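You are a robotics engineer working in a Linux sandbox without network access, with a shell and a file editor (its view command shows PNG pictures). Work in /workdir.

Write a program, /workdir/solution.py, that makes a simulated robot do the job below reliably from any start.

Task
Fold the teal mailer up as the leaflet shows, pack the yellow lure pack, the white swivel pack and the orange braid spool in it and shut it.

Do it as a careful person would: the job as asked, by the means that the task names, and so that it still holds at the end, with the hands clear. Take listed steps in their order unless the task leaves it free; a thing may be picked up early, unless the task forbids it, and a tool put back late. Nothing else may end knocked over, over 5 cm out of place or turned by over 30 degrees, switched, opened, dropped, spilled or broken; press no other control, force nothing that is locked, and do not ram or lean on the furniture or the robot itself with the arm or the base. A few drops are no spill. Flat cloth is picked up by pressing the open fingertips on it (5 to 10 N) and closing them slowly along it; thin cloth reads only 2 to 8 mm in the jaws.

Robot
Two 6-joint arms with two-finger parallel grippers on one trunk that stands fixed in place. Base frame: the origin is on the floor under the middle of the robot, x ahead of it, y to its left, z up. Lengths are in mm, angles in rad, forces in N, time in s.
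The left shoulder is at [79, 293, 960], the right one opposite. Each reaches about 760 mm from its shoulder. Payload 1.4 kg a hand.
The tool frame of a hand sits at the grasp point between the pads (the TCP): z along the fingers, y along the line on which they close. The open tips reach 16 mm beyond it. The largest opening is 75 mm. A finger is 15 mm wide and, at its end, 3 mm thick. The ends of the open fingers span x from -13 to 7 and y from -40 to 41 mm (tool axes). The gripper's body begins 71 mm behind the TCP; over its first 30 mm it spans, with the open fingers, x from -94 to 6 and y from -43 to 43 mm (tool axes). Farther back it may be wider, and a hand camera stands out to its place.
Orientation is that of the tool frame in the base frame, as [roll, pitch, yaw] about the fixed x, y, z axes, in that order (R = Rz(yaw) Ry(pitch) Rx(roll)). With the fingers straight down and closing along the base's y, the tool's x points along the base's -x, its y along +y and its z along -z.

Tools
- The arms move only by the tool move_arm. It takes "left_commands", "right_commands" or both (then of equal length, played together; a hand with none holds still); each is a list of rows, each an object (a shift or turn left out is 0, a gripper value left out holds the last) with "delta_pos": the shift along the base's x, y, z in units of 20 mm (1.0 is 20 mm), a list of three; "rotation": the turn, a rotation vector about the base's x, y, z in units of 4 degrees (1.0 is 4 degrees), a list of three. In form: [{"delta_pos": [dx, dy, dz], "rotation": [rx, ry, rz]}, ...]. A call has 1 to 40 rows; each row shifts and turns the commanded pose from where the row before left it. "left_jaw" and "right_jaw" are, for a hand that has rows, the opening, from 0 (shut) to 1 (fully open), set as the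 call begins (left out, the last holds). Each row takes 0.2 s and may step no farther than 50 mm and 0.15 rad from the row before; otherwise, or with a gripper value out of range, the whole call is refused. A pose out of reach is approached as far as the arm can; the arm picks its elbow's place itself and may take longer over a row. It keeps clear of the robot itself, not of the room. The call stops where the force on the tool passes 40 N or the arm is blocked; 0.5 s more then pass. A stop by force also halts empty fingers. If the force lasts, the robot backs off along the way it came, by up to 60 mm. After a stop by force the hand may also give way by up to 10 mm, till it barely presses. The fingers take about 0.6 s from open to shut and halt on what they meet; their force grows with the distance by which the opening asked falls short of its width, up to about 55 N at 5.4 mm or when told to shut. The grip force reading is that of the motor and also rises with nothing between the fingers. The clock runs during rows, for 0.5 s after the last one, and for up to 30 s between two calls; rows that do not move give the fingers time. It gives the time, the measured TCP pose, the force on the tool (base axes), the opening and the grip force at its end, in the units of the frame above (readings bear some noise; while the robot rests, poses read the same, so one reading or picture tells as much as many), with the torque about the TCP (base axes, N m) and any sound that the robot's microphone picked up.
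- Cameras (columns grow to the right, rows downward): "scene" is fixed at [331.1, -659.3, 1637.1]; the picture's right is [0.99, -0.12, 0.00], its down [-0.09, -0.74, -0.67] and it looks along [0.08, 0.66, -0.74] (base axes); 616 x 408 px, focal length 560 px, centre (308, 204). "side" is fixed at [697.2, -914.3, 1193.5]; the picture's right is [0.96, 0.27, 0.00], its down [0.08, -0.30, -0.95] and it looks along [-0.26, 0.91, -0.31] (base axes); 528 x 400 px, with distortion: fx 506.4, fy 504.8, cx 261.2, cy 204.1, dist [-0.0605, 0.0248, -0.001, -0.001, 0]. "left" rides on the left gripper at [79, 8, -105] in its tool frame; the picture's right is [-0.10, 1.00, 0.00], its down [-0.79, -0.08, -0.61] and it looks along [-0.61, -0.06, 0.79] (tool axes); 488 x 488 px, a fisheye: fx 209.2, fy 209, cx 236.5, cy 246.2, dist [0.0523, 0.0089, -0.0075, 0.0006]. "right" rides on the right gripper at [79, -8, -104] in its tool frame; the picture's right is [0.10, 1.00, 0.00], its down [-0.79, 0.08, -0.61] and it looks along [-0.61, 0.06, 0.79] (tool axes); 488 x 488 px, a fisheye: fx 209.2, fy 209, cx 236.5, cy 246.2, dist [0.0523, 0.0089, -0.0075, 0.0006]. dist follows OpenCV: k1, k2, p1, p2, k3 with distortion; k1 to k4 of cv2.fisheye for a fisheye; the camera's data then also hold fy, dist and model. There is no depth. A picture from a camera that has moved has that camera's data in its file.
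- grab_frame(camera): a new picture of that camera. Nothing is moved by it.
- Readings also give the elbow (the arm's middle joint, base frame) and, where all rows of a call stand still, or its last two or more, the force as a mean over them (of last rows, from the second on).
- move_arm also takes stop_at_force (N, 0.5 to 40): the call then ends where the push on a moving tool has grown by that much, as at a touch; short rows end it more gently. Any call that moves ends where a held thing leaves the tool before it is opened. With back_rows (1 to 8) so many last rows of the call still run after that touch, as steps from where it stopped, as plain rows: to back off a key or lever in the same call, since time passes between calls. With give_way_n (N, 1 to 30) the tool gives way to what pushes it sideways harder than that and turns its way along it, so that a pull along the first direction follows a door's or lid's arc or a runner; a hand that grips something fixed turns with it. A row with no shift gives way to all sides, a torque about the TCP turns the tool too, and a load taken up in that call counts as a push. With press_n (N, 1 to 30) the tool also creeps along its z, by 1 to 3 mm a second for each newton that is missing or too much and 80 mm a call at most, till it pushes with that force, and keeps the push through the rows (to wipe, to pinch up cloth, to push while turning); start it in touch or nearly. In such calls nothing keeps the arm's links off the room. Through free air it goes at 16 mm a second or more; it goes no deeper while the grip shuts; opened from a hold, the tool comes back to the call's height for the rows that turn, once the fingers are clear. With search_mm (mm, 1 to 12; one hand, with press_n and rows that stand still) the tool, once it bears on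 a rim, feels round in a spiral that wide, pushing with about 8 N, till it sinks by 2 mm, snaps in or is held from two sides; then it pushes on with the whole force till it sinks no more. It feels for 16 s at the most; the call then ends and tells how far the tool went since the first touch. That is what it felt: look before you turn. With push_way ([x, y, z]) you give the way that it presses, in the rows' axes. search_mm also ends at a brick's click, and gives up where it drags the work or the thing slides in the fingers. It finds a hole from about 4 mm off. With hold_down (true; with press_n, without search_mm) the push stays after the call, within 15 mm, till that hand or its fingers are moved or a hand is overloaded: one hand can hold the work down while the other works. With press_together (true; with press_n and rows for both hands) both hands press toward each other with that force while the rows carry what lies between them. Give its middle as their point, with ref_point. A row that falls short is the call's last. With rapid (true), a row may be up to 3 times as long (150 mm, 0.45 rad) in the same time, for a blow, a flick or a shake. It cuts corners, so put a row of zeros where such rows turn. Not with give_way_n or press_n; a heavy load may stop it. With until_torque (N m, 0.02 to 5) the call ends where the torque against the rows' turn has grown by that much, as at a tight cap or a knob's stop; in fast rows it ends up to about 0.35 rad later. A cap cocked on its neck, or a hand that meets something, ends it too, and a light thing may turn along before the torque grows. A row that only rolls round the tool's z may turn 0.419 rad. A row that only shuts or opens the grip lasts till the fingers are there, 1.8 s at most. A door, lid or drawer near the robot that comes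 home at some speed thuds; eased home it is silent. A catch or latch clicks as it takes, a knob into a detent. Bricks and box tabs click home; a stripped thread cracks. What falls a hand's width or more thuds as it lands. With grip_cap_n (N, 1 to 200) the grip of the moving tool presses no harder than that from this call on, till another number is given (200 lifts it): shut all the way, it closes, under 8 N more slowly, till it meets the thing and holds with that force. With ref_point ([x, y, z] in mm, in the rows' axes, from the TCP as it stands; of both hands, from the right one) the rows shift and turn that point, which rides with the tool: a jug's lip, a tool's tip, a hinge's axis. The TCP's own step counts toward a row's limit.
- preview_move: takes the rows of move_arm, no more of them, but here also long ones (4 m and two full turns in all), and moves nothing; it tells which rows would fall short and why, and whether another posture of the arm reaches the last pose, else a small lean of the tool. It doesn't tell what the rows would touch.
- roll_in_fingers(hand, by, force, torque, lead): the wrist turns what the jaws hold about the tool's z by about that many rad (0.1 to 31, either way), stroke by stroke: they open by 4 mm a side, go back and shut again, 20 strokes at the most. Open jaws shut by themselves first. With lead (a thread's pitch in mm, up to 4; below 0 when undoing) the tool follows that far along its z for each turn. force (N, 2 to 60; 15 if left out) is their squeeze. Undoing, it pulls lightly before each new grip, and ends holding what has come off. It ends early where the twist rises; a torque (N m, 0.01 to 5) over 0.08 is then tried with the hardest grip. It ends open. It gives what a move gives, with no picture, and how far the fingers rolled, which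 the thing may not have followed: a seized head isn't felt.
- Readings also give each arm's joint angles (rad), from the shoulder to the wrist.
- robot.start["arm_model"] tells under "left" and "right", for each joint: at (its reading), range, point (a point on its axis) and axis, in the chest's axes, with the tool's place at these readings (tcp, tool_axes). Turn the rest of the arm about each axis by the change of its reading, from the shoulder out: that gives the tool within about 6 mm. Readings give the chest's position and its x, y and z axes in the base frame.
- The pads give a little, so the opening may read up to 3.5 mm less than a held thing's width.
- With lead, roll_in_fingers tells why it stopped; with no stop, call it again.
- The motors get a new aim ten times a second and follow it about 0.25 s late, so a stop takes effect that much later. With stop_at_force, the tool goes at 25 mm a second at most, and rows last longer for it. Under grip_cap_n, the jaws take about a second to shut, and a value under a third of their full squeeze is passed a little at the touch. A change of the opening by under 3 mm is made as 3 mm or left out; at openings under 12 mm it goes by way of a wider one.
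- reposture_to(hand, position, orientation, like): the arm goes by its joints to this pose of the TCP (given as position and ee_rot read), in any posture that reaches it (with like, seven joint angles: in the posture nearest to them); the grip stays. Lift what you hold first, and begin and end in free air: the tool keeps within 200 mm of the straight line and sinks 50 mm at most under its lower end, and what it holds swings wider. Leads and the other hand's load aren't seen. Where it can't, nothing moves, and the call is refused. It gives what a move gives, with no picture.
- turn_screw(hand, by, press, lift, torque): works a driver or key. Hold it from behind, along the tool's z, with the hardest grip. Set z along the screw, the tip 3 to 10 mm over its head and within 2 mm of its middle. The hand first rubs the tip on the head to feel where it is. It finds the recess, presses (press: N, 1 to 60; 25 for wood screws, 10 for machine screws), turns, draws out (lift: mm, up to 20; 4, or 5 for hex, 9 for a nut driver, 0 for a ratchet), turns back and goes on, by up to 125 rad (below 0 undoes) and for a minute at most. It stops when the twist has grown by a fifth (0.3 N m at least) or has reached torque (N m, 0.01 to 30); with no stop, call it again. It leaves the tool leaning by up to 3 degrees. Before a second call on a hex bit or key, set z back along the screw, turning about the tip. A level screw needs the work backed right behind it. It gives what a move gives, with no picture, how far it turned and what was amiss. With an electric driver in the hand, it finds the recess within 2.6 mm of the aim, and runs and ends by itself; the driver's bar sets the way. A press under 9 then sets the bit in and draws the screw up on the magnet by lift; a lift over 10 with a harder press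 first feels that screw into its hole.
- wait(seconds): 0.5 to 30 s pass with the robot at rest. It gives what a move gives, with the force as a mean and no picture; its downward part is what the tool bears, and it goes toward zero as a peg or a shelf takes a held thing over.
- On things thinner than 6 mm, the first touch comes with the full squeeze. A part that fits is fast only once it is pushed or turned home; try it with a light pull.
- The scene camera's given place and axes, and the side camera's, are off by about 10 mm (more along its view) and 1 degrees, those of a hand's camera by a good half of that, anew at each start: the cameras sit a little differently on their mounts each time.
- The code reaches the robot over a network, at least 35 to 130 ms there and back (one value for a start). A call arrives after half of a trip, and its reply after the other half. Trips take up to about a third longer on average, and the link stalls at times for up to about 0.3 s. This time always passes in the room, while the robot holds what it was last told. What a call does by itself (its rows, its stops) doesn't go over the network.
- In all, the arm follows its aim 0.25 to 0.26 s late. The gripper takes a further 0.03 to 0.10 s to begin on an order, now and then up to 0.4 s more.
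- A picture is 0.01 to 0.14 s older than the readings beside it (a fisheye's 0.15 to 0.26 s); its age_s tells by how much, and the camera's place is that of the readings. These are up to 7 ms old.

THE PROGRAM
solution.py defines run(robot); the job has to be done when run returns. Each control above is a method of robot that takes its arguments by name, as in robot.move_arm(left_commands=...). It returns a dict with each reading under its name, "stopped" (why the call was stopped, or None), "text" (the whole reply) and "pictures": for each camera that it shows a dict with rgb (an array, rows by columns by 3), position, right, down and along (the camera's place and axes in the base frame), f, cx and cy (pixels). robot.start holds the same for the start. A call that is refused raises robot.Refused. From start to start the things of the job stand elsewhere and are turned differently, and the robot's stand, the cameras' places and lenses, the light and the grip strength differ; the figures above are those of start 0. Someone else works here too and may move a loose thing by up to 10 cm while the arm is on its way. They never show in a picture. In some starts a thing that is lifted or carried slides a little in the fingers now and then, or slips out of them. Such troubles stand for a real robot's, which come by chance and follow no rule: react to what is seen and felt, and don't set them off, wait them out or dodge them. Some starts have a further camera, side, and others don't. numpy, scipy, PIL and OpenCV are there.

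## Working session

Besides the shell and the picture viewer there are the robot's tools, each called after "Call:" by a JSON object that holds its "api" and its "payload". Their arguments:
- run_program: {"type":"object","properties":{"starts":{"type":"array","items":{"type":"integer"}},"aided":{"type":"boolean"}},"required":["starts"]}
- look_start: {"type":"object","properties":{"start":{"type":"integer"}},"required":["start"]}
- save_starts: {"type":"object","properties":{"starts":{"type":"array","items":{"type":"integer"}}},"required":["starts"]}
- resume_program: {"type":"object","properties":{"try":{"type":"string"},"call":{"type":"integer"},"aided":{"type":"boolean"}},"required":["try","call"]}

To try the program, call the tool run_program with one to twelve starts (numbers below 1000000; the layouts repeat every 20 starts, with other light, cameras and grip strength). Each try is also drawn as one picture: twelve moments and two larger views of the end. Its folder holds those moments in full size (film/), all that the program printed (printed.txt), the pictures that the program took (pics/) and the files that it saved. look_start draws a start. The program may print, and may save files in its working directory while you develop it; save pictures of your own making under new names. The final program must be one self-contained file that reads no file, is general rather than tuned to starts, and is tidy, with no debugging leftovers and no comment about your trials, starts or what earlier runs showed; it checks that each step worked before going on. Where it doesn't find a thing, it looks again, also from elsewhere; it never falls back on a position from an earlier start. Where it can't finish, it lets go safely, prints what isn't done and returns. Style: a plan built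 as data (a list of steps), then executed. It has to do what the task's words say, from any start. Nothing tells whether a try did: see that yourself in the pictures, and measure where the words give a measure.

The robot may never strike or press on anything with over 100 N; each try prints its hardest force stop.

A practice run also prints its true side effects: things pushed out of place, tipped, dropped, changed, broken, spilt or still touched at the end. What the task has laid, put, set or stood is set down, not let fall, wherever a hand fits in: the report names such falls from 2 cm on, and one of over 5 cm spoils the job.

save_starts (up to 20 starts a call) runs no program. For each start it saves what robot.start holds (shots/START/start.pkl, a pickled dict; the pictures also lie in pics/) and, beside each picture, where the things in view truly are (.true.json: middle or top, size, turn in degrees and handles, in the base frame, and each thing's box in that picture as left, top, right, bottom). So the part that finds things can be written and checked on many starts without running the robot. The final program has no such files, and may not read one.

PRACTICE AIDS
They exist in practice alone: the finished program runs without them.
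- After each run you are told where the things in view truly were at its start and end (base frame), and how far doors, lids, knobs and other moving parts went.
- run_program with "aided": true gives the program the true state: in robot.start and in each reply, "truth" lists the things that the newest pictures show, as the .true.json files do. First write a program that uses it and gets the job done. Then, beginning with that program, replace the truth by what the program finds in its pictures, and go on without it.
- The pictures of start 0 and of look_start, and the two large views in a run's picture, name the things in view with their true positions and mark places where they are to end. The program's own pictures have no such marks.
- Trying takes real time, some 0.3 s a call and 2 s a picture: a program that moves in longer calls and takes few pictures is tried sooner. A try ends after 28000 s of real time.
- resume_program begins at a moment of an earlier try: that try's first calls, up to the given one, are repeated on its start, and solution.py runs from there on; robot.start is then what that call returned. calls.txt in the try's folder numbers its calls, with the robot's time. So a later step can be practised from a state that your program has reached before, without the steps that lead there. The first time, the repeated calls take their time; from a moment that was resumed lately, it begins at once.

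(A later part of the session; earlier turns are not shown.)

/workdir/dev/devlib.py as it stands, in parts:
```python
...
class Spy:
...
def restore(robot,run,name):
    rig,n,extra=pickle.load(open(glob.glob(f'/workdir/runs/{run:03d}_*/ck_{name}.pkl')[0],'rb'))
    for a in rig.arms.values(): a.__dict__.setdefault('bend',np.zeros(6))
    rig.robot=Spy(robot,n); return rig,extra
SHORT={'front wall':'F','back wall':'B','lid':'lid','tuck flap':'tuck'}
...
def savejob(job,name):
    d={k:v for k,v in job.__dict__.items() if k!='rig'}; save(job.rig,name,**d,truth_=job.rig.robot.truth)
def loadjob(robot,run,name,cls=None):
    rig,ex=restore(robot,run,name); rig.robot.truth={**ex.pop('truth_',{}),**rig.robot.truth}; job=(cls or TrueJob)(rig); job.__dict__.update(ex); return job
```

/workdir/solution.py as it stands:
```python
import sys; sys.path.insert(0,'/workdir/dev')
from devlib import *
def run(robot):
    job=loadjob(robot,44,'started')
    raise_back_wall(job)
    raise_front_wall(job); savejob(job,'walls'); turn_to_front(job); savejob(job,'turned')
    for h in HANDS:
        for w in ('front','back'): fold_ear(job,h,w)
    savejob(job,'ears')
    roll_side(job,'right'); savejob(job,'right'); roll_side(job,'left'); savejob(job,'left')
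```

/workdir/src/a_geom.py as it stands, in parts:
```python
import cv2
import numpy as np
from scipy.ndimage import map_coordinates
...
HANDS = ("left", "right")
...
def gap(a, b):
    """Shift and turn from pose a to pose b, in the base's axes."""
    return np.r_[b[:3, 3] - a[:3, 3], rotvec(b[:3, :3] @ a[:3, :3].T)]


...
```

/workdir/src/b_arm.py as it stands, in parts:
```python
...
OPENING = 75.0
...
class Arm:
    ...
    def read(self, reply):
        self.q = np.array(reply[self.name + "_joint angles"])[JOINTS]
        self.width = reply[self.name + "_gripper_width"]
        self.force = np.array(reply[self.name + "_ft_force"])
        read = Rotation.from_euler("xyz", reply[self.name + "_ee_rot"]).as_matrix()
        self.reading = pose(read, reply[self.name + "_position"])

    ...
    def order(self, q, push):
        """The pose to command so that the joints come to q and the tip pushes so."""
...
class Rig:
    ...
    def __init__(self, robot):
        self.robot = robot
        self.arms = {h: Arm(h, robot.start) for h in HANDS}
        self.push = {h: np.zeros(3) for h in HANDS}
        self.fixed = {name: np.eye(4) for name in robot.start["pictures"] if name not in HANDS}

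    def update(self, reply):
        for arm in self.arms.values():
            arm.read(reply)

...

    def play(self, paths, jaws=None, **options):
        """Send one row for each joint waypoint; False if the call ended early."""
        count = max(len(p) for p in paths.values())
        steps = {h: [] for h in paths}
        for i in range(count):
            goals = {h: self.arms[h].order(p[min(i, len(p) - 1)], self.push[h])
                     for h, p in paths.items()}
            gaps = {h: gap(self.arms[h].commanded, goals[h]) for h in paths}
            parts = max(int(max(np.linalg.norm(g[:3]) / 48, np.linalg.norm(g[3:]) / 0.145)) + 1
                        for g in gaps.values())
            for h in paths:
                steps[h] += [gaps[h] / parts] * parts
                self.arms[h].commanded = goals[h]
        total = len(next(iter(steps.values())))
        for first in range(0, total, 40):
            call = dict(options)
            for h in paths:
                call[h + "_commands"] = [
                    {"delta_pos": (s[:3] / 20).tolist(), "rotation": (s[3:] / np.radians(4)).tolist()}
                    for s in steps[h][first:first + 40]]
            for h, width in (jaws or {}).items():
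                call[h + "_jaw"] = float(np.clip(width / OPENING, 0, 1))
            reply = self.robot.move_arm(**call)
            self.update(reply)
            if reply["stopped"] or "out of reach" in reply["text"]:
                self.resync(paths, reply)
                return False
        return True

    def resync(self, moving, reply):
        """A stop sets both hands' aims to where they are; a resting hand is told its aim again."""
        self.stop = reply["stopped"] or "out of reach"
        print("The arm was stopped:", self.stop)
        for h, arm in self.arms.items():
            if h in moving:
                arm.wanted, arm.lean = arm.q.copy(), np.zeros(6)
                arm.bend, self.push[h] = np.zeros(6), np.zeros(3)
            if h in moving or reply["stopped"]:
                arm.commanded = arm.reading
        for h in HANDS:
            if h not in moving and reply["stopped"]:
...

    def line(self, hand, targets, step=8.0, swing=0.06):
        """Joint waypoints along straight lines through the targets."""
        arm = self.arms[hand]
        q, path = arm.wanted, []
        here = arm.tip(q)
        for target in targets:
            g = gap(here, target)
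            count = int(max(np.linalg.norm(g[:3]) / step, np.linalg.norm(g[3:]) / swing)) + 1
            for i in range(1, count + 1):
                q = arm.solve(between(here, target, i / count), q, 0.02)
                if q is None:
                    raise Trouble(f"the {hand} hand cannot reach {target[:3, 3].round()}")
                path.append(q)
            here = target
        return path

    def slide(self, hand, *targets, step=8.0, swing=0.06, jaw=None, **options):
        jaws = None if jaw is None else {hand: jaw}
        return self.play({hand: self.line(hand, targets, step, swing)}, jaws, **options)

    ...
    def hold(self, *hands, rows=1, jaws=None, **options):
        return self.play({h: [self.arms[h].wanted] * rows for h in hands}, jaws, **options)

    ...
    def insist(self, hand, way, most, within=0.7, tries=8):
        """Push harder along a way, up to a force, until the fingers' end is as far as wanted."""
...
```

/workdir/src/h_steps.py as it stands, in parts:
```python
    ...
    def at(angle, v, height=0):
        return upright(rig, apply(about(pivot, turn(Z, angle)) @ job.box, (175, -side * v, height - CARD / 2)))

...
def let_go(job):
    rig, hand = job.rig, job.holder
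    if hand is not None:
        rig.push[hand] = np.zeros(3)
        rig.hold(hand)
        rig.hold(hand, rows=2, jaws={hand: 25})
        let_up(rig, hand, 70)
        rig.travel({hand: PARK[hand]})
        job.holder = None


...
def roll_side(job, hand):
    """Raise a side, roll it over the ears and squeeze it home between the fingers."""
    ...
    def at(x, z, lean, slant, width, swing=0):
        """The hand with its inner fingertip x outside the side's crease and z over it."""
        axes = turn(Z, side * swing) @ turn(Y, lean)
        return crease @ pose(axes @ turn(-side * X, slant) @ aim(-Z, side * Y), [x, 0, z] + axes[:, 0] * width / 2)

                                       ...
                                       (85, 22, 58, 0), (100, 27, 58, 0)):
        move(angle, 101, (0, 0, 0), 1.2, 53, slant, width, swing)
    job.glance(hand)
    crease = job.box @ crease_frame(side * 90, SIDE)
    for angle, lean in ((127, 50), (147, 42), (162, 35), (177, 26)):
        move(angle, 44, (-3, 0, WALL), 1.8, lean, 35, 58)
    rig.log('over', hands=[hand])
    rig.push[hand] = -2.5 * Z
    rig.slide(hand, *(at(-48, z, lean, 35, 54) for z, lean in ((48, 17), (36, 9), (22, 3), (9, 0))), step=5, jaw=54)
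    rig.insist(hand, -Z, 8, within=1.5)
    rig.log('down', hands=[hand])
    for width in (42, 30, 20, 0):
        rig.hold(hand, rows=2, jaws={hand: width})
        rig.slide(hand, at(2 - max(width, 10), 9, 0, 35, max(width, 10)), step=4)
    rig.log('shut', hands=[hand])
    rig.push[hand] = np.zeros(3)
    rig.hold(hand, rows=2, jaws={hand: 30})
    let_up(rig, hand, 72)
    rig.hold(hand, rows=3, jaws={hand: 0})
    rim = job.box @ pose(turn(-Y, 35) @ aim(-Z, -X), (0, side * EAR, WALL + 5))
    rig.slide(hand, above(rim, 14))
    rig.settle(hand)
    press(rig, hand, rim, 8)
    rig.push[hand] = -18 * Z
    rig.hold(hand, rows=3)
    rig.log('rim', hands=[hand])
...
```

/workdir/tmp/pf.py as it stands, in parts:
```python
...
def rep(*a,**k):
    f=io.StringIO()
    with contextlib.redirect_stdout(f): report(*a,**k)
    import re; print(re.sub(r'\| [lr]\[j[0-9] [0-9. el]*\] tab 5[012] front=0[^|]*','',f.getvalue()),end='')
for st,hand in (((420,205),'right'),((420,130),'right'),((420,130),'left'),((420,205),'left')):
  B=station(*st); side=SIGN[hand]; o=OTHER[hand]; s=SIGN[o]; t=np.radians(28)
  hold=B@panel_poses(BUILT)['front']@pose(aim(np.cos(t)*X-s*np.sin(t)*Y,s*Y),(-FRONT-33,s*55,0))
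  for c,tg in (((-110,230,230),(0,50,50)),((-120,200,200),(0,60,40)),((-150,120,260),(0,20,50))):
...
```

```bash
cd /workdir && for r in 040 041 042; do echo == $r; tail -22 runs/${r}_start8/printed.txt | cut -c1-170; done; cat runs/042_start8/solution.py; cat runs/041_start8/solution.py
```

```text
== 040
tipped l -56,57,39 m 2,3,-2 w3 f 0,-1,-1 box 428,205,7 -1 t4 F=86 LOW=2
under r 1,-209,2 m 2,-5,-2 w0 f -2,-3,1 box 428,207,8 -1 t4 
under r -1,-208,2 m 2,-4,-3 w0 f -1,-3,0 box 427,207,1 0 F=88 RIW=2 ROW=5 RWT=2
15 r 1,-201,24 m 4,-5,-2 w0 f 1,-2,-2 box 427,207,1 0 RIW=8 ROW=10 RWT=8
35 r 1,-180,58 m 3,0,1 w0 f 0,-2,-2 box 427,207,1 0 ROW=28 RWT=10
55 r -1,-155,82 m 1,2,-1 w0 f -1,0,-2 box 427,207,1 0 ROW=50 RWT=8
70 r -1,-140,85 m 0,1,1 w30 f 1,-1,1 box 427,207,1 0 RBE=85 RFE=87 RIW=6 ROW=66 RWT=7
85 r -4,-123,79 m -3,2,1 w60 f -1,-1,1 box 427,207,1 0 RBE=88 RFE=89 ROW=82
100 r 1,-99,78 m 2,0,3 w60 f -1,-3,2 box 427,207,1 0 RBE=90 RFE=90 RIW=10 ROW=90 RWT=12
CHECKPOINT flapup call 354
130 r 1,-88,74 m 2,0,3 w60 f 0,-1,3 box 427,207,1 0 RIW=13 RWT=27
150 r 2,-80,66 m 2,0,3 w60 f -1,-3,2 box 427,207,1 0 RWT=47
165 r 2,-76,58 m 2,1,3 w60 f -2,-3,2 box 427,207,1 0 B=84 RWT=62
180 r 2,-75,50 m 2,1,2 w57 f -2,-3,2 box 427,207,1 0 RIW=12 RWT=80
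195 r 3,-73,45 m 3,4,4 w53 f -2,-2,2 box 427,207,1 0 RWT=89
210 r 3,-72,43 m 4,7,9 w48 f -3,-3,3 box 427,207,1 0 RIW=18 RWT=92
225 r 4,-76,40 m 5,7,12 w39 f -2,-3,3 box 427,207,0 0 RIW=30 RWT=94
240 r 6,-79,36 m 6,8,15 w32 f -3,-4,3 box 427,207,0 0 B=85 RIW=41 RWT=96
255 r 6,-85,34 m 9,5,19 w20 f 2,2,3 box 427,207,0 0 RIW=60 RWT=97
10 r 6,-87,34 m 9,7,20 w17 f 0,1,5 box 427,207,0 0 RIW=72 RWT=90
0 r 6,-87,34 m 8,7,20 w16 f 0,0,4 box 427,207,0 0 RIW=79 RWT=85
open r 7,-85,34 m 9,9,20 w40 f 1,1,2 box 427,207,1 0 RIW=61 ROW=87 RWT=82
== 041
180 r 4,-72,50 m 3,1,2 w57 f -1,-3,1 box 427,207,1 0 B=84 F=88 LBE=77 LFE=86 RBE=90 RFE=90 RIW=11 ROW=90 RWT=80
48 r 4,-70,41 m 3,1,0 w54 f -1,-2,2 box 427,207,1 0 RIW=18 RWT=90
36 r 3,-69,32 m 1,4,0 w54 f -1,-3,2 box 427,207,0 0 RIW=28 RWT=93
22 r 2,-68,19 m 1,5,-2 w54 f -1,-2,2 box 427,207,0 0 B=85 RIW=33 RWT=94
8 r 1,-69,5 m 0,4,-4 w54 f -1,-3,2 box 427,207,1 0 RWT=96
ins [-0.  -0.  -2.5] r 1,-69,5 m 0,4,-4 w54 f -1,-3,2 box 427,207,1 0 
The arm was stopped: stopped in row 2 (right hand): the held thing left the tool; the commanded pose is now the measured one
42 42.9 0.9 r 3,-75,6 m 0,0,0 w43 f 0,1,0 box 427,208,1 0 B=86 RIW=46 ROW=89
The arm was stopped: stopped in row 3 (right hand): the held thing left the tool; the commanded pose is now the measured one
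30 29.3 2.3 r 4,-82,6 m 0,0,0 w29 f -1,-1,0 box 427,208,1 0 RIW=62
20 20.9 4.8 r 2,-87,6 m 5,3,-1 w21 f 2,4,-2 box 428,210,1 0 RIW=88
The arm was stopped: stopped in row 2 (right hand): the held thing left the tool; the commanded pose is now the measured one
10 9.1 2.6 r 3,-92,6 m 0,0,0 w9 f 0,0,0 box 427,209,1 0 RIW=107 ROW=90
0 8.4 51.8 r 3,-92,6 m 0,0,0 w8 f 0,0,-1 box 427,209,1 0 
open r 3,-92,6 m 0,0,0 w40 f 0,-1,1 box 427,209,1 0 RIW=101 RWT=78
CHECKPOINT rolled call 372
== 042
2 r 0,-92,64 m -1,-1,2 w0 f 0,0,5 box 427,209,1 0 RIW=99 RWT=80
SOUND 381 heard: click, click ['heard']
5 r 1,-91,64 m -1,0,3 w0 f -1,-2,7 box 427,209,1 0 
10 r 0,-91,63 m -1,0,2 w0 f -1,-2,12 box 427,209,1 0 
18 r -1,-92,62 m -2,-1,0 w0 f -1,-1,22 box 427,209,1 0 RIW=94 RWT=86
The arm was stopped: stopped in row 3 (right hand): the arm was blocked; the commanded pose is now the measured one
28 r -2,-91,61 m 0,0,0 w0 f -2,-1,5 box 427,209,1 0 RIW=91 RWT=90
up r -7,-100,80 m -4,-9,-20 w0 f 0,0,-2 box 427,209,1 0 
Traceback (most recent call last):
  File "solution.py", line 12, in run
    rig.slide(hand,box@finger((10,-40,60),200,75,Y*.5-X),step=20); rig.look('right');rig.look('left'); rig.log('end')
    ~~~~~~~~~^^^^^^^^^^^^^^^^^^^^^^^^^^^^^^^^^^^^^^^^^^^^^^^^^^^^
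  File "/workdir/src/b_arm.py", line 208, in slide
    return self.play({hand: self.line(hand, targets, step, swing)}, jaws, **options)
                            ~~~~~~~~~^^^^^^^^^^^^^^^^^^^^^^^^^^^^
  File "/workdir/src/b_arm.py", line 201, in line
    raise Trouble(f"the {hand} hand cannot reach {target[:3, 3].round()}")
a_geom.Trouble: the right hand cannot reach [437. 169. 802.]
import sys; sys.path.insert(0,'/workdir/dev')
from devlib import *
def run(robot):
    rig,ex=restore(robot,41,'rolled'); rig.look('left'); rig.look('right'); box=true_box(rig); hand='right'; R=rig.arms[hand]
    print(robot.start['text'][:1500])
    let_up(rig,hand,75); rig.hold(hand,rows=3,jaws={hand:0})
    t=box@pose(turn(-Y,35)@aim(-Z,-X),(0,-90,61))
    rig.slide(hand,above(t,15)); rig.settle(hand); rig.log('over',hands=[hand]); rig.slide(hand,t)
    for f in (2,5,10,18,28):
        rig.push[hand]=-f*Z; rig.hold(hand,rows=2); rig.log(f,hands=[hand])
    let_up(rig,hand,40); rig.log('up',hands=[hand])
    rig.slide(hand,box@finger((10,-40,60),200,75,Y*.5-X),step=20); rig.look('right');rig.look('left'); rig.log('end')
import sys; sys.path.insert(0,'/workdir/dev')
from devlib import *
def run(robot):
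    rig,ex=restore(robot,40,'flapup'); rig.look('right'); box=true_box(rig); hand='right'; R=rig.arms[hand]
    side = SIGN[hand]
    crease = box @ crease_frame(side * 90, SIDE)
    def at(x, z, lean, slant, width, swing=0):
        axes = turn(Z, side * swing) @ turn(Y, lean)
        return crease @ pose(axes @ turn(-side * X, slant) @ aim(-Z, side * Y),
                             np.array([x, 0, z]) + axes @ [width / 2, 0, 0])
    def polar(angle, radius, x=0, z=0):
        return x + radius * np.cos(np.radians(angle)), z + radius * np.sin(np.radians(angle))
    for angle, lean in ((130, 50), (150, 42), (165, 35), (180, 26)):
        rig.push[hand] = crease[:3, :3] @ turn(-Y, angle) @ Z * 1.8
        rig.slide(hand, at(*polar(angle - 3, 44, -3, 58), lean, 35, 58), step=5, jaw=58)
    rig.log(angle, hands=[hand])
    for z,lean in ((48,17),(36,9),(22,3),(8,0)):
        rig.push[hand] = -2.5*Z
        rig.slide(hand, at(-48,z, lean, 35, 54), step=5, jaw=54)
        rig.log(z, hands=[hand])
    rig.insist(hand,-Z,8,within=1.5); rig.log('ins',rig.push[hand], hands=[hand])
    rig.look(hand)
    for w in (42,30,20,10):
        rig.slide(hand, at(-w+4,8, 0, 35, w), step=3, jaw=w); rig.log(w,R.width,rig.robot.last['right_grasp_force'], hands=[hand])
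    rig.hold(hand, rows=5, jaws={hand: 0})
    rig.log('0', R.width,rig.robot.last['right_grasp_force'],hands=[hand])
    rig.look(hand)
    rig.push[hand]=np.zeros(3)
    rig.hold(hand, rows=3, jaws={hand: 40})
    rig.log('open', hands=[hand])
    rig.look(hand)
    save(rig,'rolled')
```

```bash
cd /workdir && NEAR=10 ONLY=roll_side python dev/clear.py 48 390 449 | cut -c1-300 | head -50
```

```text
393 roll_side:265 nudge_back_wall:249 travel:239 | r.fing-right wing=0@11/15
394 run:10 roll_side:265 nudge_back_wall:250 | r.body-right wing=8@7/7
395 run:10 roll_side:265 nudge_back_wall:251 | r.body-right wing=8@0/3 r.fing-back=2@3/3 r.fing-right wing=7@3/3 r.fing-right back ear=4@3/3 r.bar-right wing=8@3/3
396 run:10 roll_side:265 nudge_back_wall:253 | r.fing-back=0@2/3 r.fing-right back ear=0@3/3 r.fing-right wing=4@3/3 r.bar-right wing=7@3/3 r.body-right wing=8@1/3
397 run:10 roll_side:265 nudge_back_wall:257 | r.fing-back=1@0/12 r.fing-right back ear=3@0/12 r.fing-right wing=6@0/12 r.bar-right wing=8@0/12 r.body-right wing=8@0/12
399 run:10 roll_side:281 | l.fing-front=0@1/2
400 run:10 roll_side:282 scoop:59 | r-BOARD=0@3/3
401 run:10 roll_side:282 scoop:60 | r-BOARD=0@0/1
407 run:10 roll_side:282 scoop:62 | r-BOARD=0@0/6
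408 run:10 roll_side:283 | l.fing-front=0@2/2
410 run:10 roll_side:289 move:275 | r.fing-right inner=0@2/4 r-BOARD=0@0/4
411 run:10 roll_side:289 move:275 | r.fing-right inner=0@0/6
412 run:10 roll_side:289 move:275 | r.fing-right inner=0@1/6
413 run:10 roll_side:289 move:275 | r.fing-right inner=1@3/3
414 run:10 roll_side:289 move:275 | r.fing-right inner=1@2/4
415 run:10 roll_side:289 move:275 | r.fing-right inner=0@4/5 r.fing-right outer=9@5/5
417 run:10 roll_side:293 move:275 | r.fing-right inner=0@1/3 r.fing-right outer=4@3/3
418 run:10 roll_side:293 move:275 | r.fing-right inner=1@3/3 r.fing-right outer=1@3/3
419 run:10 roll_side:293 move:275 | r.fing-right inner=1@3/3 r.fing-right outer=1@3/3
420 run:10 roll_side:293 move:275 | r.fing-right inner=0@3/3 r.fing-right outer=1@0/3
421 run:10 roll_side:296 | r.fing-right inner=0@6/12 r.fing-right outer=3@0/12 r.fing-front=10@12/12 r.bar-right inner=7@12/12 r.bar-front=10@12/12 r.bar-right outer=10@12/12
423 run:10 roll_side:301 | r.fing-right inner=0@1/1 r.fing-front=10@1/1 r.bar-front=10@1/1 r.fing-right outer=0@1/1 r.fing-right front ear=2@0/1 r.fing-right back ear=2@0/1 r.fing-right rim=1@0/1 r.bar-right rim=4@0/1 r.bar-right outer=6@0/1
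426 run:10 roll_side:301 | r.fing-right inner=1@1/1 r.fing-front=10@0/1 r.bar-front=9@0/1 r.fing-right outer=0@0/1 r.fing-right rim=1@0/1 r.bar-right rim=4@0/1 r.bar-right outer=3@0/1
429 run:10 roll_side:301 | r.fing-right inner=1@0/1 r.fing-front=8@0/1 r.bar-front=8@0/1 r.fing-right outer=0@0/1 r.fing-right rim=1@0/1 r.bar-right rim=5@0/1 r.bar-right outer=4@0/1
431 run:10 roll_side:301 | r.fing-right inner=0@2/2 r.fing-right rim=0@0/2 r.fing-front=9@1/2 r.bar-right rim=1@2/2 r.bar-right inner=3@1/2 r.bar-front=9@1/2 r.fing-right outer=0@0/2 r.fing-right back ear=0@0/2 r.fing-right front ear=1@0/2 r.bar-right outer=9@0/2
433 run:10 roll_side:305 let_up:54 | r.fing-right inner=1@0/7 r.fing-front=9@0/7 r.bar-front=9@0/7
441 run:10 roll_side:310 press:46 | r.fing-right inner=3@1/1
442 run:10 roll_side:310 press:47 | r.fing-right inner=1@1/1
444 run:10 roll_side:312 | r.fing-right inner=0@0/3
445 run:10 roll_side:314 let_up:54 | r.fing-right inner=1@0/3
```

```bash
cd /workdir && python - <<'E'
s=open('src/h_steps.py').read()
old=s[s.index('''    rig.slide(hand, *(at(-48, z, lean, 35, 54)'''):s.index('''    rig.push[hand] = np.zeros(3)
    rig.hold(hand, rows=2, jaws={hand: 30})''')]
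new='''    rig.slide(hand, *(at(-48, z, lean, 35, 54) for z, lean in ((48, 17), (36, 9), (26, 3), (18, 0))), step=5, jaw=54)
    rig.insist(hand, -Z, 8, within=1.5)
    rig.log('down', hands=[hand])
    for width in (42, 30, 20, 14):
        rig.hold(hand, rows=2, jaws={hand: width})
        rig.slide(hand, at(2 - width, 18, 0, 35, width), step=4)
        rig.log(width, hands=[hand])
    rig.hold(hand, rows=8, jaws={hand: 0}, grip_cap_n=6)
    rig.slide(hand, at(2 - 9, 18, 0, 35, 9), step=4)
    rig.log('shut', rig.robot.last[hand + '_grasp_force'], hands=[hand])
    rig.slide(hand, at(2 - 9, 8, 0, 35, 9), step=4)
    for force in (5, 9, 13, 17):
        rig.push[hand] = -force * Z
        rig.hold(hand, rows=3)
        rig.log('drag', force, rig.robot.last[hand + '_grasp_force'], hands=[hand])
'''
s=s.replace(old,new)
s=s.replace('''    rig.hold(hand, rows=2, jaws={hand: 30})
''','''    rig.hold(hand, rows=2, jaws={hand: 30}, grip_cap_n=200)
    rig.log('open', hands=[hand])
''')
open('src/h_steps.py','w').write(s)
E
cat > solution.py <<'E'
import sys; sys.path.insert(0,'/workdir/dev')
from devlib import *
def run(robot):
    job=loadjob(robot,48,'ears')
    roll_side(job,'right'); savejob(job,'right'); roll_side(job,'left'); savejob(job,'left')
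E
```

```text
(no output)
```

Call:
{"api": "resume_program", "payload": {"try": "048_start8", "call": 390, "aided": true}}

```text
start 8: the program ran to its end; ended at 879 s after 140 calls; force stops 1, the hardest at 40 N; side effects: order front is still touched; picture: runs/049_start8/film.png
truly, at the start (base frame, mm): teal mailer middle [347.0, 160.0, 741.0], turned -90.0 degrees; yellow lure pack middle [494.0, -191.0, 762.0], turned -89.0 degrees; teal mailer inside top [351.0, 160.0, 743.0], turned -90.0 degrees; white swivel pack middle [354.0, -203.0, 761.0], turned -89.0 degrees; orange braid spool middle [426.0, -172.0, 761.0], turned -89.0 degrees; teal mailer right inner wall middle [348.0, -27.0, 741.0], turned to 0.0 degrees (shut 90.0, open 0.0); teal mailer front wall middle [264.0, 160.0, 741.0], turned to 0.0 degrees (shut 90.0, open 0.0); teal mailer right wall top middle [348.0, 5.0, 741.0], turned to 0.0 degrees (shut 90.0, open 0.0); order board middle [426.0, -192.0, 746.0], turned -89.0 degrees; teal mailer right front ear middle [266.0, 46.0, 741.0], turned to -0.0 degrees (shut 90.0, open 0.0); teal mailer right outer wall middle [348.0, 37.0, 741.0], turned to -0.0 degrees (shut 90.0, open 0.0); teal mailer back wall middle [430.0, 160.0, 741.0], turned to -0.0 degrees (shut 90.0, open 0.0); teal mailer left front ear middle [265.0, 273.0, 741.0], turned to -0.0 degrees (shut 90.0, open 0.0); teal mailer left outer wall middle [347.0, 282.0, 741.0], turned to -0.0 degrees (shut 90.0, open 0.0); teal mailer right back ear middle [429.0, 47.0, 741.0], turned to 0.0 degrees (shut 90.0, open 0.0); teal mailer left wall top middle [346.0, 315.0, 741.0], turned to 0.0 degrees (shut 90.0, open 0.0)
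truly, at the end (base frame, mm): teal mailer middle [420.0, 126.0, 742.0], turned -90.0 degrees; yellow lure pack middle [494.0, -191.0, 762.0], turned -89.0 degrees; teal mailer inside top [424.0, 126.0, 743.0], turned -90.0 degrees; white swivel pack middle [354.0, -203.0, 761.0], turned -89.0 degrees; orange braid spool middle [426.0, -172.0, 761.0], turned -89.0 degrees; teal mailer right front ear middle [389.0, 36.0, 769.0], turned to 89.5 degrees (shut 90.0, open 0.0); teal mailer right inner wall middle [420.0, 40.0, 771.0], turned to 86.8 degrees (shut 90.0, open 0.0); teal mailer front wall middle [366.0, 126.0, 770.0], turned to 90.0 degrees (shut 90.0, open 0.0); teal mailer right wall top middle [419.0, 36.0, 799.0], turned to 92.5 degrees (shut 90.0, open 0.0); teal mailer right outer wall middle [420.0, 33.0, 771.0], turned to 89.5 degrees (shut 90.0, open 0.0); teal mailer right back ear middle [450.0, 36.0, 769.0], turned to 89.5 degrees (shut 90.0, open 0.0); teal mailer back wall middle [474.0, 126.0, 771.0], turned to 89.4 degrees (shut 90.0, open 0.0); teal mailer left lid wing middle [484.0, 229.0, 852.0], turned to 0.2 degrees (shut 90.0, open 0.0); teal mailer right lid wing middle [483.0, 23.0, 852.0], turned to 0.1 degrees (shut 90.0, open 0.0); teal mailer left wall top middle [420.0, 216.0, 800.0], turned to 87.3 degrees (shut 90.0, open 0.0); teal mailer lid middle [484.0, 126.0, 851.0], turned to -9.6 degrees (shut 90.0, open 0.0)
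truly, parts that move: teal mailer right inner wall turns from 90 (shut) to 0 (open) degrees: 0 at the start, 0 to 109.6 on the way, 86.8 at the end; teal mailer front wall turns from 90 (shut) to 0 (open) degrees: 0 at the start, 0 to 140.1 on the way, 90 at the end; teal mailer right wall top turns from 90 (shut) to 0 (open) degrees: 0 at the start, 0 to 97.9 on the way, 92.5 at the end; teal mailer right front ear turns from 90 (shut) to 0 (open) degrees: -0 at the start, -10.9 to 140.2 on the way, 89.5 at the end; teal mailer right outer wall turns from 90 (shut) to 0 (open) degrees: -0 at the start, -0.8 to 90.4 on the way, 89.5 at the end; teal mailer back wall turns from 90 (shut) to 0 (open) degrees: -0 at the start, -0 to 158.3 on the way, 89.4 at the end; teal mailer left front ear turns from 90 (shut) to 0 (open) degrees: -0 at the start, -10.9 to 142.9 on the way, 89.5 at the end; teal mailer left outer wall turns from 90 (shut) to 0 (open) degrees: -0 at the start, -0 to 90.4 on the way, 89.5 at the end
6,206,1 -1 B=85 RWT=84
down r 1,-70,14 m 0,3,-4 w54 f -2,-3,1 box 426,206,1 -1 RIW=33 RWT=97
42 r -1,-78,7 m 0,-5,-10 w42 f 2,5,-1 box 426,206,1 -1 B=86 RIW=54 ROW=89
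30 r -2,-81,7 m -1,-1,-11 w30 f 3,5,0 box 426,206,1 -1 RIW=61
20 r -2,-86,7 m -1,-1,-11 w20 f 3,4,0 box 426,206,1 -1 RIW=90 RWT=78
The arm was stopped: stopped in row 1 (right hand): the held thing left the tool; the commanded pose is now the measured one
14 r -2,-92,12 m -2,-2,-5 w14 f 2,4,-1 box 426,206,1 -1 RIW=110 ROW=90 RWT=69
shut 30.9 r -1,-92,12 m 0,-2,-5 w9 f 3,4,0 box 426,206,1 -1 RIW=106 RWT=74
drag 5 29.7 r -2,-91,11 m -1,-1,2 w9 f 0,0,10 box 426,206,0 -1 
drag 9 29.9 r -2,-90,11 m -1,-1,2 w9 f -1,-1,14 box 426,206,0 -1 
drag 13 29.5 r -2,-91,10 m -2,-1,1 w9 f -2,-1,18 box 426,206,0 -1 
drag 17 29.7 r -2,-91,10 m -1,-2,1 w9 f -2,-1,22 box 426,206,0 -1 
The arm was stopped: stopped in row 2 (right hand): the force on the tool passed its limit at 40 N (the readings are from after the stop); the commanded pose is now the measured one
open r -3,-95,6 m 1,1,2 w19 f -1,-1,0 box 426,206,1 -1 RIW=103 RWT=76
SOUND 451 click, click
rim r 0,-88,62 m -1,1,-2 w0 f -2,-1,21 box 426,205,0 -1 RIW=86 RWT=94
side box 426,205,1 -1 B=88 RWT=93
CHECKPOINT right call 456
glance box 420,129,0 0 tuck=16
side box 420,129,1 0 
under l -1,208,0 m 0,4,-3 w0 f 2,4,-2 box 420,125,1 0 F=90 LIW=2 LOW=4 LWT=2
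glance box 420,125,1 0 LBE=90 LFE=90 LIW=10 LOW=90 LWT=12
over l -5,71,46 m -5,-2,-1 w58 f 0,1,0 box 420,125,0 0 LWT=83
down l -4,67,17 m -5,-6,-2 w54 f -2,0,2 box 420,125,0 0 LIW=28 LWT=99
42 l -6,74,12 m -6,1,-6 w42 f 2,-1,0 box 420,125,1 0 LIW=48 LOW=89 LWT=98
30 l -6,80,12 m -7,0,-5 w29 f 3,-1,-3 box 419,125,1 0 LIW=59 LOW=90
20 l -8,84,13 m -7,0,-4 w20 f 1,-1,-1 box 420,125,1 0 LIW=85 LWT=82
The arm was stopped: stopped in row 1 (left hand): the held thing left the tool; the commanded pose is now the measured one
14 l -2,89,19 m -2,1,2 w14 f 0,1,-2 box 420,125,0 0 LIW=107 LWT=70
shut 44.0 l -2,88,19 m -1,-1,2 w9 f 2,-2,1 box 420,126,1 0 LWT=73
SOUND 512 click, click
drag 5 4.8 l -1,89,11 m -1,0,2 w10 f 0,-1,6 box 420,126,0 0 LIW=100 LWT=81
drag 9 5.0 l -2,88,7 m -2,-1,-2 w10 f 2,-1,7 box 420,126,0 0 
drag 13 3.9 l -4,88,4 m -4,-1,-4 w10 f 2,-1,8 box 420,126,0 0 
drag 17 3.9 l -6,89,3 m -6,0,-5 w10 f 3,-2,14 box 420,126,0 0 
open l -4,97,5 m -4,8,-4 w30 f -2,2,3 box 420,126,0 0 
rim l -3,88,61 m -3,-2,-3 w0 f 0,-1,19 box 420,126,0 0 LIW=92 LWT=88
side box 420,126,1 0 B=89 LWT=87
CHECKPOINT left call 530
```

```bash
cd /workdir && python - <<'E'
s=open('src/b_arm.py').read()
old=s[s.index('    def play(self, paths, jaws=None, **options):'):s.index('    def line(self, hand, targets')]
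new='''    def play(self, paths, jaws=None, **options):
        """Send one row for each joint waypoint; False if the call ended early."""
        count = max(len(p) for p in paths.values())
        paths = {h: list(p) + [p[-1]] * (count - len(p)) for h, p in paths.items()}
        steps, waypoint_of_row = {h: [] for h in paths}, []
        for i in range(count):
            goals = {h: self.arms[h].order(p[i], self.push[h]) for h, p in paths.items()}
            gaps = {h: gap(self.arms[h].commanded, goals[h]) for h in paths}
            parts = max(int(max(np.linalg.norm(g[:3]) / 48, np.linalg.norm(g[3:]) / 0.145)) + 1
                        for g in gaps.values())
            waypoint_of_row += [i] * parts
            for h in paths:
                steps[h] += [gaps[h] / parts] * parts
                self.arms[h].commanded = goals[h]
        for first in range(0, len(waypoint_of_row), 40):
            call = dict(options)
            for h in paths:
                call[h + "_commands"] = [
                    {"delta_pos": (s[:3] / 20).tolist(), "rotation": (s[3:] / np.radians(4)).tolist()}
                    for s in steps[h][first:first + 40]]
            for h, width in (jaws or {}).items():
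                call[h + "_jaw"] = float(np.clip(width / OPENING, 0, 1))
            reply = self.robot.move_arm(**call)
            self.update(reply)
            stop = reply["stopped"]
            if not stop and "out of reach" not in reply["text"]:
                continue
            print("The arm was stopped:", stop or "out of reach")
            for h in HANDS if stop else paths:
                self.arms[h].commanded = self.arms[h].reading
            for h in HANDS:
                if stop and h not in paths:
                    self.hold(h, rows=2)
            row = re.search(r"row (\\d+)", stop or "")
            if row and "left the tool" in stop and not self.laden:
                done = waypoint_of_row[min(first + int(row[1]), len(waypoint_of_row)) - 1]
                return self.play({h: p[done:] for h, p in paths.items()}, **options)
            for h in paths:
                arm = self.arms[h]
                arm.wanted, arm.lean = arm.q.copy(), np.zeros(6)
                arm.bend, self.push[h] = np.zeros(6), np.zeros(3)
            return False
        return True

'''
s=s.replace(old,new)
s=s.replace('''        self.fixed = {name''','''        self.laden = False
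        self.heard = ""
        self.fixed = {name''')
s=s.replace('''    def update(self, reply):
        for arm''','''    def update(self, reply):
        self.heard += str(reply.get("heard") or "")
        for arm''')
open('src/b_arm.py','w').write(s)
s=open('src/a_geom.py').read()
s=s.replace('import cv2\n','import re\n\nimport cv2\n',1)
open('src/a_geom.py','w').write(s)
s=open('dev/devlib.py').read()
s=s.replace("    rig.robot=Spy(robot,n); return rig,extra","    rig.__dict__.setdefault('laden',False); rig.__dict__.setdefault('heard','')\n    rig.robot=Spy(robot,n); return rig,extra")
open('dev/devlib.py','w').write(s)

s=open('src/h_steps.py').read()
old=s[s.index('''        rig.log(width, hands=[hand])'''):s.index('''    rig.log('open', hands=[hand])''')]
new='''    rig.log(width, hands=[hand])
    rig.hold(hand, rows=4, jaws={hand: 9})
    rig.log('shut', rig.robot.last[hand + '_grasp_force'], hands=[hand])
    rig.push[hand] = -6 * Z
    rig.slide(hand, at(2 - 9, 8, 0, 35, 9), step=2)
    rig.log('drag', rig.robot.last[hand + '_grasp_force'], hands=[hand])
    rig.push[hand] = np.zeros(3)
    rig.hold(hand, rows=2)
    rig.hold(hand, rows=2, jaws={hand: 30})
'''
s=s.replace(old,new)
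open('src/h_steps.py','w').write(s)
E
```

```text
(no output)
```

Call:
{"api": "resume_program", "payload": {"try": "048_start8", "call": 390, "aided": true}}

```text
start 8: the program ran to its end; ended at 875 s after 136 calls; force stops 0; side effects: order front is still touched; picture: runs/050_start8/film.png
truly, at the start (base frame, mm): teal mailer middle [347.0, 160.0, 741.0], turned -90.0 degrees; yellow lure pack middle [494.0, -191.0, 762.0], turned -89.0 degrees; teal mailer inside top [351.0, 160.0, 743.0], turned -90.0 degrees; white swivel pack middle [354.0, -203.0, 761.0], turned -89.0 degrees; orange braid spool middle [426.0, -172.0, 761.0], turned -89.0 degrees; teal mailer right inner wall middle [348.0, -27.0, 741.0], turned to 0.0 degrees (shut 90.0, open 0.0); teal mailer front wall middle [264.0, 160.0, 741.0], turned to 0.0 degrees (shut 90.0, open 0.0); teal mailer right wall top middle [348.0, 5.0, 741.0], turned to 0.0 degrees (shut 90.0, open 0.0); order board middle [426.0, -192.0, 746.0], turned -89.0 degrees; teal mailer right front ear middle [266.0, 46.0, 741.0], turned to -0.0 degrees (shut 90.0, open 0.0); teal mailer right outer wall middle [348.0, 37.0, 741.0], turned to -0.0 degrees (shut 90.0, open 0.0); teal mailer back wall middle [430.0, 160.0, 741.0], turned to -0.0 degrees (shut 90.0, open 0.0); teal mailer left front ear middle [265.0, 273.0, 741.0], turned to -0.0 degrees (shut 90.0, open 0.0); teal mailer left outer wall middle [347.0, 282.0, 741.0], turned to -0.0 degrees (shut 90.0, open 0.0); teal mailer right back ear middle [429.0, 47.0, 741.0], turned to 0.0 degrees (shut 90.0, open 0.0); teal mailer left wall top middle [346.0, 315.0, 741.0], turned to 0.0 degrees (shut 90.0, open 0.0)
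truly, at the end (base frame, mm): teal mailer middle [422.0, 127.0, 742.0], turned -91.0 degrees; yellow lure pack middle [494.0, -192.0, 762.0], turned -89.0 degrees; teal mailer inside top [426.0, 127.0, 743.0], turned -91.0 degrees; white swivel pack middle [354.0, -203.0, 761.0], turned -89.0 degrees; orange braid spool middle [426.0, -172.0, 761.0], turned -89.0 degrees; teal mailer right front ear middle [391.0, 37.0, 769.0], turned to 89.5 degrees (shut 90.0, open 0.0); teal mailer front wall middle [368.0, 128.0, 770.0], turned to 89.7 degrees (shut 90.0, open 0.0); teal mailer right wall top middle [421.0, 37.0, 800.0], turned to 92.2 degrees (shut 90.0, open 0.0); teal mailer right inner wall middle [421.0, 41.0, 771.0], turned to 87.1 degrees (shut 90.0, open 0.0); teal mailer right outer wall middle [421.0, 33.0, 771.0], turned to 89.5 degrees (shut 90.0, open 0.0); teal mailer right back ear middle [452.0, 36.0, 770.0], turned to 89.5 degrees (shut 90.0, open 0.0); teal mailer back wall middle [476.0, 126.0, 771.0], turned to 89.3 degrees (shut 90.0, open 0.0); teal mailer left lid wing middle [487.0, 229.0, 852.0], turned to 0.2 degrees (shut 90.0, open 0.0); teal mailer right lid wing middle [485.0, 23.0, 852.0], turned to 0.1 degrees (shut 90.0, open 0.0); teal mailer left wall top middle [423.0, 217.0, 800.0], turned to 90.0 degrees (shut 90.0, open 0.0); teal mailer lid middle [486.0, 126.0, 851.0], turned to -10.1 degrees (shut 90.0, open 0.0)
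truly, parts that move: teal mailer right inner wall turns from 90 (shut) to 0 (open) degrees: 0 at the start, 0 to 109.3 on the way, 87.1 at the end; teal mailer front wall turns from 90 (shut) to 0 (open) degrees: 0 at the start, 0 to 89.8 on the way, 89.7 at the end; teal mailer right wall top turns from 90 (shut) to 0 (open) degrees: 0 at the start, 0 to 96.7 on the way, 92.2 at the end; teal mailer right front ear turns from 90 (shut) to 0 (open) degrees: -0 at the start, -0 to 90 on the way, 89.5 at the end; teal mailer right outer wall turns from 90 (shut) to 0 (open) degrees: -0 at the start, -0.7 to 90.4 on the way, 89.5 at the end; teal mailer back wall turns from 90 (shut) to 0 (open) degrees: -0 at the start, -0 to 92.6 on the way, 89.3 at the end; teal mailer left front ear turns from 90 (shut) to 0 (open) degrees: -0 at the start, -0 to 90 on the way, 89.5 at the end; teal mailer left outer wall turns from 90 (shut) to 0 (open) degrees: -0 at the start, -0 to 90.4 on the way, 89.5 at the end
side box 426,202,1 -2 B=80 F=88 LBE=76 LFE=84 lid=-10 RFE=83
nudge r 61,-84,25 m 0,-3,-10 w0 f 5,2,-2 box 426,202,1 -2 B=93 RBE=78
under r -4,-208,0 m -2,-5,-4 w0 f -2,-4,1 box 426,205,1 -1 RIW=2 ROW=4 RWT=2
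glance box 426,205,1 -1 RBE=90 RFE=90 RIW=10 ROW=90 RWT=13
over r 0,-75,46 m -1,-2,-2 w58 f -2,-2,2 box 426,205,1 -1 B=85 RWT=86
down r -1,-69,12 m -2,4,-6 w54 f -2,-2,2 box 426,205,1 -1 RIW=30 RWT=97
14 r -4,-92,6 m -3,-4,-11 w14 f 4,5,-2 box 426,205,1 -1 B=86 RIW=109 RWT=69
The arm was stopped: stopped in row 2 (right hand): the held thing left the tool; the commanded pose is now the measured one
shut 5.3 r -3,-91,7 m -2,-4,-11 w9 f 1,2,-1 box 426,204,1 -1 RIW=101 RWT=79
SOUND 434 click, click
drag 5.2 r -3,-90,5 m -2,-2,-4 w9 f -2,1,13 box 426,204,0 -1 B=88
open r -3,-98,5 m -2,-9,-4 w30 f -1,-1,6 box 426,204,0 -1 RIW=99
rim r -1,-89,61 m -3,0,-3 w0 f 0,-1,22 box 426,204,0 -1 RIW=87 RWT=94
side box 426,204,1 -1 
CHECKPOINT right call 452
glance box 420,130,0 0 tuck=16
side box 421,130,1 0 RWT=92
under l -4,209,1 m 1,4,-3 w0 f 2,4,-1 box 422,125,1 -1 F=90 LIW=2 LOW=4 LWT=2
glance box 422,125,1 -1 LBE=90 LFE=90 LIW=10 LOW=90 LWT=12
over l -5,72,47 m -5,-1,-1 w58 f -1,0,0 box 422,125,0 -1 LWT=82
down l -5,68,16 m -5,-5,-3 w54 f -2,0,2 box 422,125,0 -1 LIW=28 LWT=99
The arm was stopped: stopped in row 1 (left hand): the held thing left the tool; the commanded pose is now the measured one
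The arm was stopped: stopped in row 2 (left hand): the held thing left the tool; the commanded pose is now the measured one
The arm was stopped: stopped in row 1 (left hand): the held thing left the tool; the commanded pose is now the measured one
14 l -7,87,15 m -7,0,-3 w14 f 1,0,-1 box 422,126,1 -1 LIW=104 LWT=70
shut 8.4 l -7,88,15 m -7,2,-3 w9 f 2,0,-1 box 422,126,1 -1 LIW=111
SOUND 508 click, click
drag 51.4 l -6,89,12 m -6,0,3 w9 f -4,0,14 box 422,126,0 -1 LIW=100 LWT=80
open l -6,89,12 m -6,0,4 w30 f -1,-1,0 box 422,126,1 -1 LIW=99
rim l -3,88,60 m -3,1,-3 w0 f -1,-1,20 box 422,127,0 -1 LIW=89 LWT=91
side box 422,127,1 -1 B=89
CHECKPOINT left call 526
```

```bash
cd /workdir && python - <<'E'
s=open('src/h_steps.py').read()
s=s.replace('''    rig.log('down', hands=[hand])
''','''    rig.log('down', hands=[hand])
    rig.push[hand] = -0.5 * Z
''')
open('src/h_steps.py','w').write(s)
E
for f in pb pc pd pf pg; do echo "## $f"; tail -n +3 tmp/$f.py; done; cat shots/8/pics/*left*.true.json | head -c 1500
```

```text
## pb
A=arms8()
def poses(B,s):
    T=lambda *a: B@finger(*a)
    w,h=('left','right') if s>0 else ('right','left')
    out=[(h,T([-56,-s*55,33],-s*90,62,-s*Y),3,'hold')]
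    for e,u in (('front',-1),('back',1)):
      for al in (-12,138):
        al_=np.radians(al); p=[u*(56-38*np.sin(al_)+5*np.cos(al_)),s*(89.8+38*np.cos(al_)+5*np.sin(al_)),22]
        az=s*113; out.append((w,T(p,az,33,heading(az+s*90)),0,f'{e}{al}'))
    C=B@crease_frame(s*90,93.2)
    def H(p,lam,tau,wd,az=0):
      R=turn(Z,s*az)@turn(Y,lam)@turn(-s*X,tau)@aim(-Z,s*Y); return C@pose(R,np.array([p[0],s*4,p[1]])+turn(Y,lam)@[wd/2,0,0]),wd
    for p,lam,tau,wd,az in (((48,2),0,30,75,0),((48,2),-25,30,65,0),((135,1),52,0,0,15),((50,90),55,15,0,0),((-23,98),55,25,60,0),((-47,62),28,30,57,0),((-8,15),0,30,10,0)):
        out.append((w,*H(p,lam,tau,wd,az),f'{p[0]}_{lam}'))
    return out
def ev(B,s):
    worst=(9,''); plat=(999,''); ymin=999; el=0
    for h,t,wd,n in poses(B,s):
        q=A[h].reach(t)
        if q is None: return f'unreach {n}'
        lim=np.minimum(q-A[h].limits[:,0],A[h].limits[:,1]-q); lim[2]=min(lim[2],q[2]-.5); worst=min(worst,(round(lim.min(),2),f'{n} j{lim.argmin()}'))
        c=np.vstack(arm_parts(A[h],q,wd)[:-2]); plat=min(plat,(round(np.linalg.norm(np.maximum(np.maximum(c-[150,400,890],[-150,-400,800]-c),0),axis=1).min()),n))
    return f'{worst} plat{plat}'
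for s,cands in ((-1,[(x,y,a) for x in (400,430) for y in (200,230) for a in (-15,0)]),(1,[(x,y,a) for x in (400,430) for y in (60,110,160) for a in (0,15)])):
    for x,y,a in cands: print(s,x,y,a,ev(pose(turn(Z,a),[x,y,741.5]),s))
## pc
arms=arms8()
for st,hand in (((420,205),'right'),((400,205),'right'),((420,130),'left')):
  B=station(*st); side=SIGN[hand]
  for az in (90,80):
    for el in (25,35):
      for b,v in ((70,78),(93,78)):
        ang={'front':89,'back':b,**{f'{h} {e} ear':80 for h in HANDS for e in('front','back')}}
        P=B@crease_frame(0,54)
        p=apply(P,on_flap(b,40,8)+[0,side*v,0])
        t=finger(p,side*az,el,-X)
        report(arms,{hand:(t,0)},B,ang,f'{st} {az} {el} {b}',near=10)
## pd
arms=arms8()
def polar(angle, radius, x=0, z=0):
    return x + radius * np.cos(np.radians(angle)), z + radius * np.sin(np.radians(angle))
img=[]
for st,hand in (((420,205),'right'),):
  B=station(*st); side=SIGN[hand]; crease=B@crease_frame(side*90,SIDE)
  o=OTHER[hand]
  def at(x, z, lean, slant, width, swing=0,u=0):
        axes = turn(Z, side * swing) @ turn(Y, lean)
        return crease @ pose(axes @ turn(-side * X, slant) @ aim(-Z, side * Y), np.array([x, -side*u, z]) + axes @ [width / 2, 0, 0])
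  ang={'front':89,'back':90,'lid':-3,'tuck':12,**{f'{h} {e} ear':88 for h in HANDS for e in('front','back')}}
  t=np.radians(28); s=SIGN[o]
  hold=B@panel_poses(ang)['front']@pose(aim(np.cos(t)*X-s*np.sin(t)*Y,s*Y),(-FRONT-33,s*55,0))
  for sl,u in ((30,0),(35,0),(35,-6),(40,0)):
    for angle, lean_, width,z in ((100,53,60,0),(130, 50, 60,0), (165, 35, 60,0),  (195, 19, 53,0),  (240, 0, 32,0),(270,0,10,0)):
      p=at(*(polar(angle - 3, 44, -3, 58) if angle>100 else polar(100,101)), lean_, sl, width,u=u)
      report(arms,{hand:(p,width),o:(hold,3)},B,ang,f'{sl} {u} {angle}',near=14,img=img if (sl,u)==(35,0) and angle in(165,270) else None)
cv2.imwrite('tmp/a.png',np.vstack(img))
## pf
arms=arms8()
BUILT={'front':89,'back':88,'tuck':15,**{f'{h} {e}':90 for h in HANDS for e in('front ear','back ear','outer','rim','inner')}}
def lookout(c,t,side):
    ax=aim(np.subtract(t,c),side); return pose(ax,c-ax@[79,0,-120])
import io,contextlib
def rep(*a,**k):
    f=io.StringIO()
    with contextlib.redirect_stdout(f): report(*a,**k)
    import re; print(re.sub(r'\| [lr]\[j[0-9] [0-9. el]*\] tab 5[012] front=0[^|]*','',f.getvalue()),end='')
for st,hand in (((420,205),'right'),((420,130),'right'),((420,130),'left'),((420,205),'left')):
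  B=station(*st); side=SIGN[hand]; o=OTHER[hand]; s=SIGN[o]; t=np.radians(28)
  hold=B@panel_poses(BUILT)['front']@pose(aim(np.cos(t)*X-s*np.sin(t)*Y,s*Y),(-FRONT-33,s*55,0))
  for c,tg in (((-110,230,230),(0,50,50)),((-120,200,200),(0,60,40)),((-150,120,260),(0,20,50))):
      f=np.array([1,side,1]); p=B@lookout(c*f,tg*f,-Z)
      rep(arms,{hand:(p,0),o:(hold,3)},B,BUILT,f'{st} {c}',near=50)
print('pack')
for st in ((420,130),(400,90)):
  B=station(*st)
  rep(arms,{'right':(B@pose(turn(X,25)@aim(-Z,-Y),(0,-15,8)),42)},B,BUILT,f'{st} lure')
  rep(arms,{'right':(B@pose(turn(X,25)@aim(-Z,-Y),(-26,-15,7)),0)},B,BUILT,f'{st} push0')
  rep(arms,{'right':(B@pose(turn(Y,-10)@turn(X,25)@aim(-Z,-Y),(15,-15,7)),0)},B,BUILT,f'{st} push1')
  rep(arms,{'right':(B@pose(turn(Y,-28)@aim(-Z,-X),(-13,31,8)),60)},B,BUILT,f'{st} spool')
  rep(arms,{'right':(B@pose(turn(Y,-28)@aim(-Z,-X),(-13,-33,8)),62)},B,BUILT,f'{st} swivel')
  rep(arms,{'right':(B@pose(turn(X,20)@aim(-Z,-Y),(-11,-43,9)),45)},B,BUILT,f'{st} swivel-u')
print('wings')
for hand in HANDS:
  B=station(420,130); side=SIGN[hand]; o=OTHER[hand]; s=SIGN[o]; t=np.radians(28)
  hold=B@panel_poses(BUILT)['front']@pose(aim(np.cos(t)*X-s*np.sin(t)*Y,s*Y),(-FRONT-33,s*55,0))
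  for el in (20,):
   for a in (-20,45,90,135):
    ang={**BUILT,'tuck':62,'lid':-8,f'{hand} wing':max(a,0)}
    out,_,up=on_flap(a,33,5)
    p=B@pose(finger((0,0,0),side*113,el,heading(side*203))[:3,:3],apply(panel_poses(ang)['lid'],(112+36,side*(WING+out),up)))
    rep(arms,{hand:(p,0),o:(hold,3)},B,ang,f'{hand} {el} {a}')
## pg
arms=arms8()
BUILT={'front':89,'back':88,'tuck':15,**{f'{h} {e}':90 for h in HANDS for e in('front ear','back ear','outer','rim','inner')}}
img=[]
for st in ((400,90,0),(400,60,-30),(400,90,30)):
  B=station(*st)
  for ln in (0,15,25,35):
    report(arms,{'right':(B@pose(turn(X,ln)@aim(-Z,-Y),(0,-15,8)),42)},B,BUILT,f'{st} {ln} lure',near=25,img=img if (st[2]==0 and ln in (25,)) else None)
B=station(400,130)
for ln in (0,15,25):
    report(arms,{'left':(B@pose(turn(X,-ln)@aim(-Z,Y),(0,15,8)),42)},B,BUILT,f'left {ln} lure',near=25)
cv2.imwrite('tmp/a.png',np.vstack(img))
{"time_s": 0.0, "things": [{"name": "teal mailer", "centre": [347.0, 160.0, 741.0], "size": [186.0, 108.0, 3.0], "yaw": -90.0, "tilt": 0, "foot_top_z": [740.0, 743.0], "box": [190, 138, 314, 214]}, {"name": "yellow lure pack", "centre": [494.0, -191.0, 762.0], "size": [105.0, 36.0, 20.0], "yaw": -89.0, "tilt": 0, "foot_top_z": [752.0, 772.0], "box": [87, 255, 131, 277]}, {"name": "teal mailer inside", "top": [351.0, 160.0, 743.0], "size": [142.0, 81.0], "yaw": -90.0}, {"name": "white swivel pack", "centre": [354.0, -203.0, 761.0], "size": [56.0, 40.0, 18.0], "yaw": -89.0, "tilt": 0, "foot_top_z": [752.0, 770.0], "box": [60, 202, 92, 228]}, {"name": "orange braid spool", "centre": [426.0, -172.0, 761.0], "size": [54.0, 54.0, 18.0], "yaw": -89.0, "tilt": 0, "foot_top_z": [752.0, 770.0], "box": [89, 228, 114, 254]}, {"name": "teal mailer right inner wall", "centre": [348.0, -27.0,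 741.0], "handles": [[348.0, -48.0, 741.0]], "moves": "turns", "axis": [-1.0, 0.0, 0.0], "pivot": [348.0, 2.0, 741.0], "now": 0.0, "shut_open": [90.0, 0.0], "box": [124, 160, 174, 218]}, {"name": "teal mailer front wall", "centre": [264.0, 160.0, 741.0], "moves": "turns", "axis": [0.0, 1.0, 0.0], "pivot": [293.0, 160.0, 741.0], "now": 0.0, "shut_open": [90.0, 0.0], "box": [183, 101, 313, 155]}, {"name": "teal mailer right wall top", "centre": [348.0, 5.0, 741.0], "moves": "turns", "axis": [-1.0, 0.0, 0.0], "pivot": [348.0, 9.0, 741.0], "now": 0.0, "shut_open": [90.0, 0.0], "box": [152, 160, 178, 215]}, 
```

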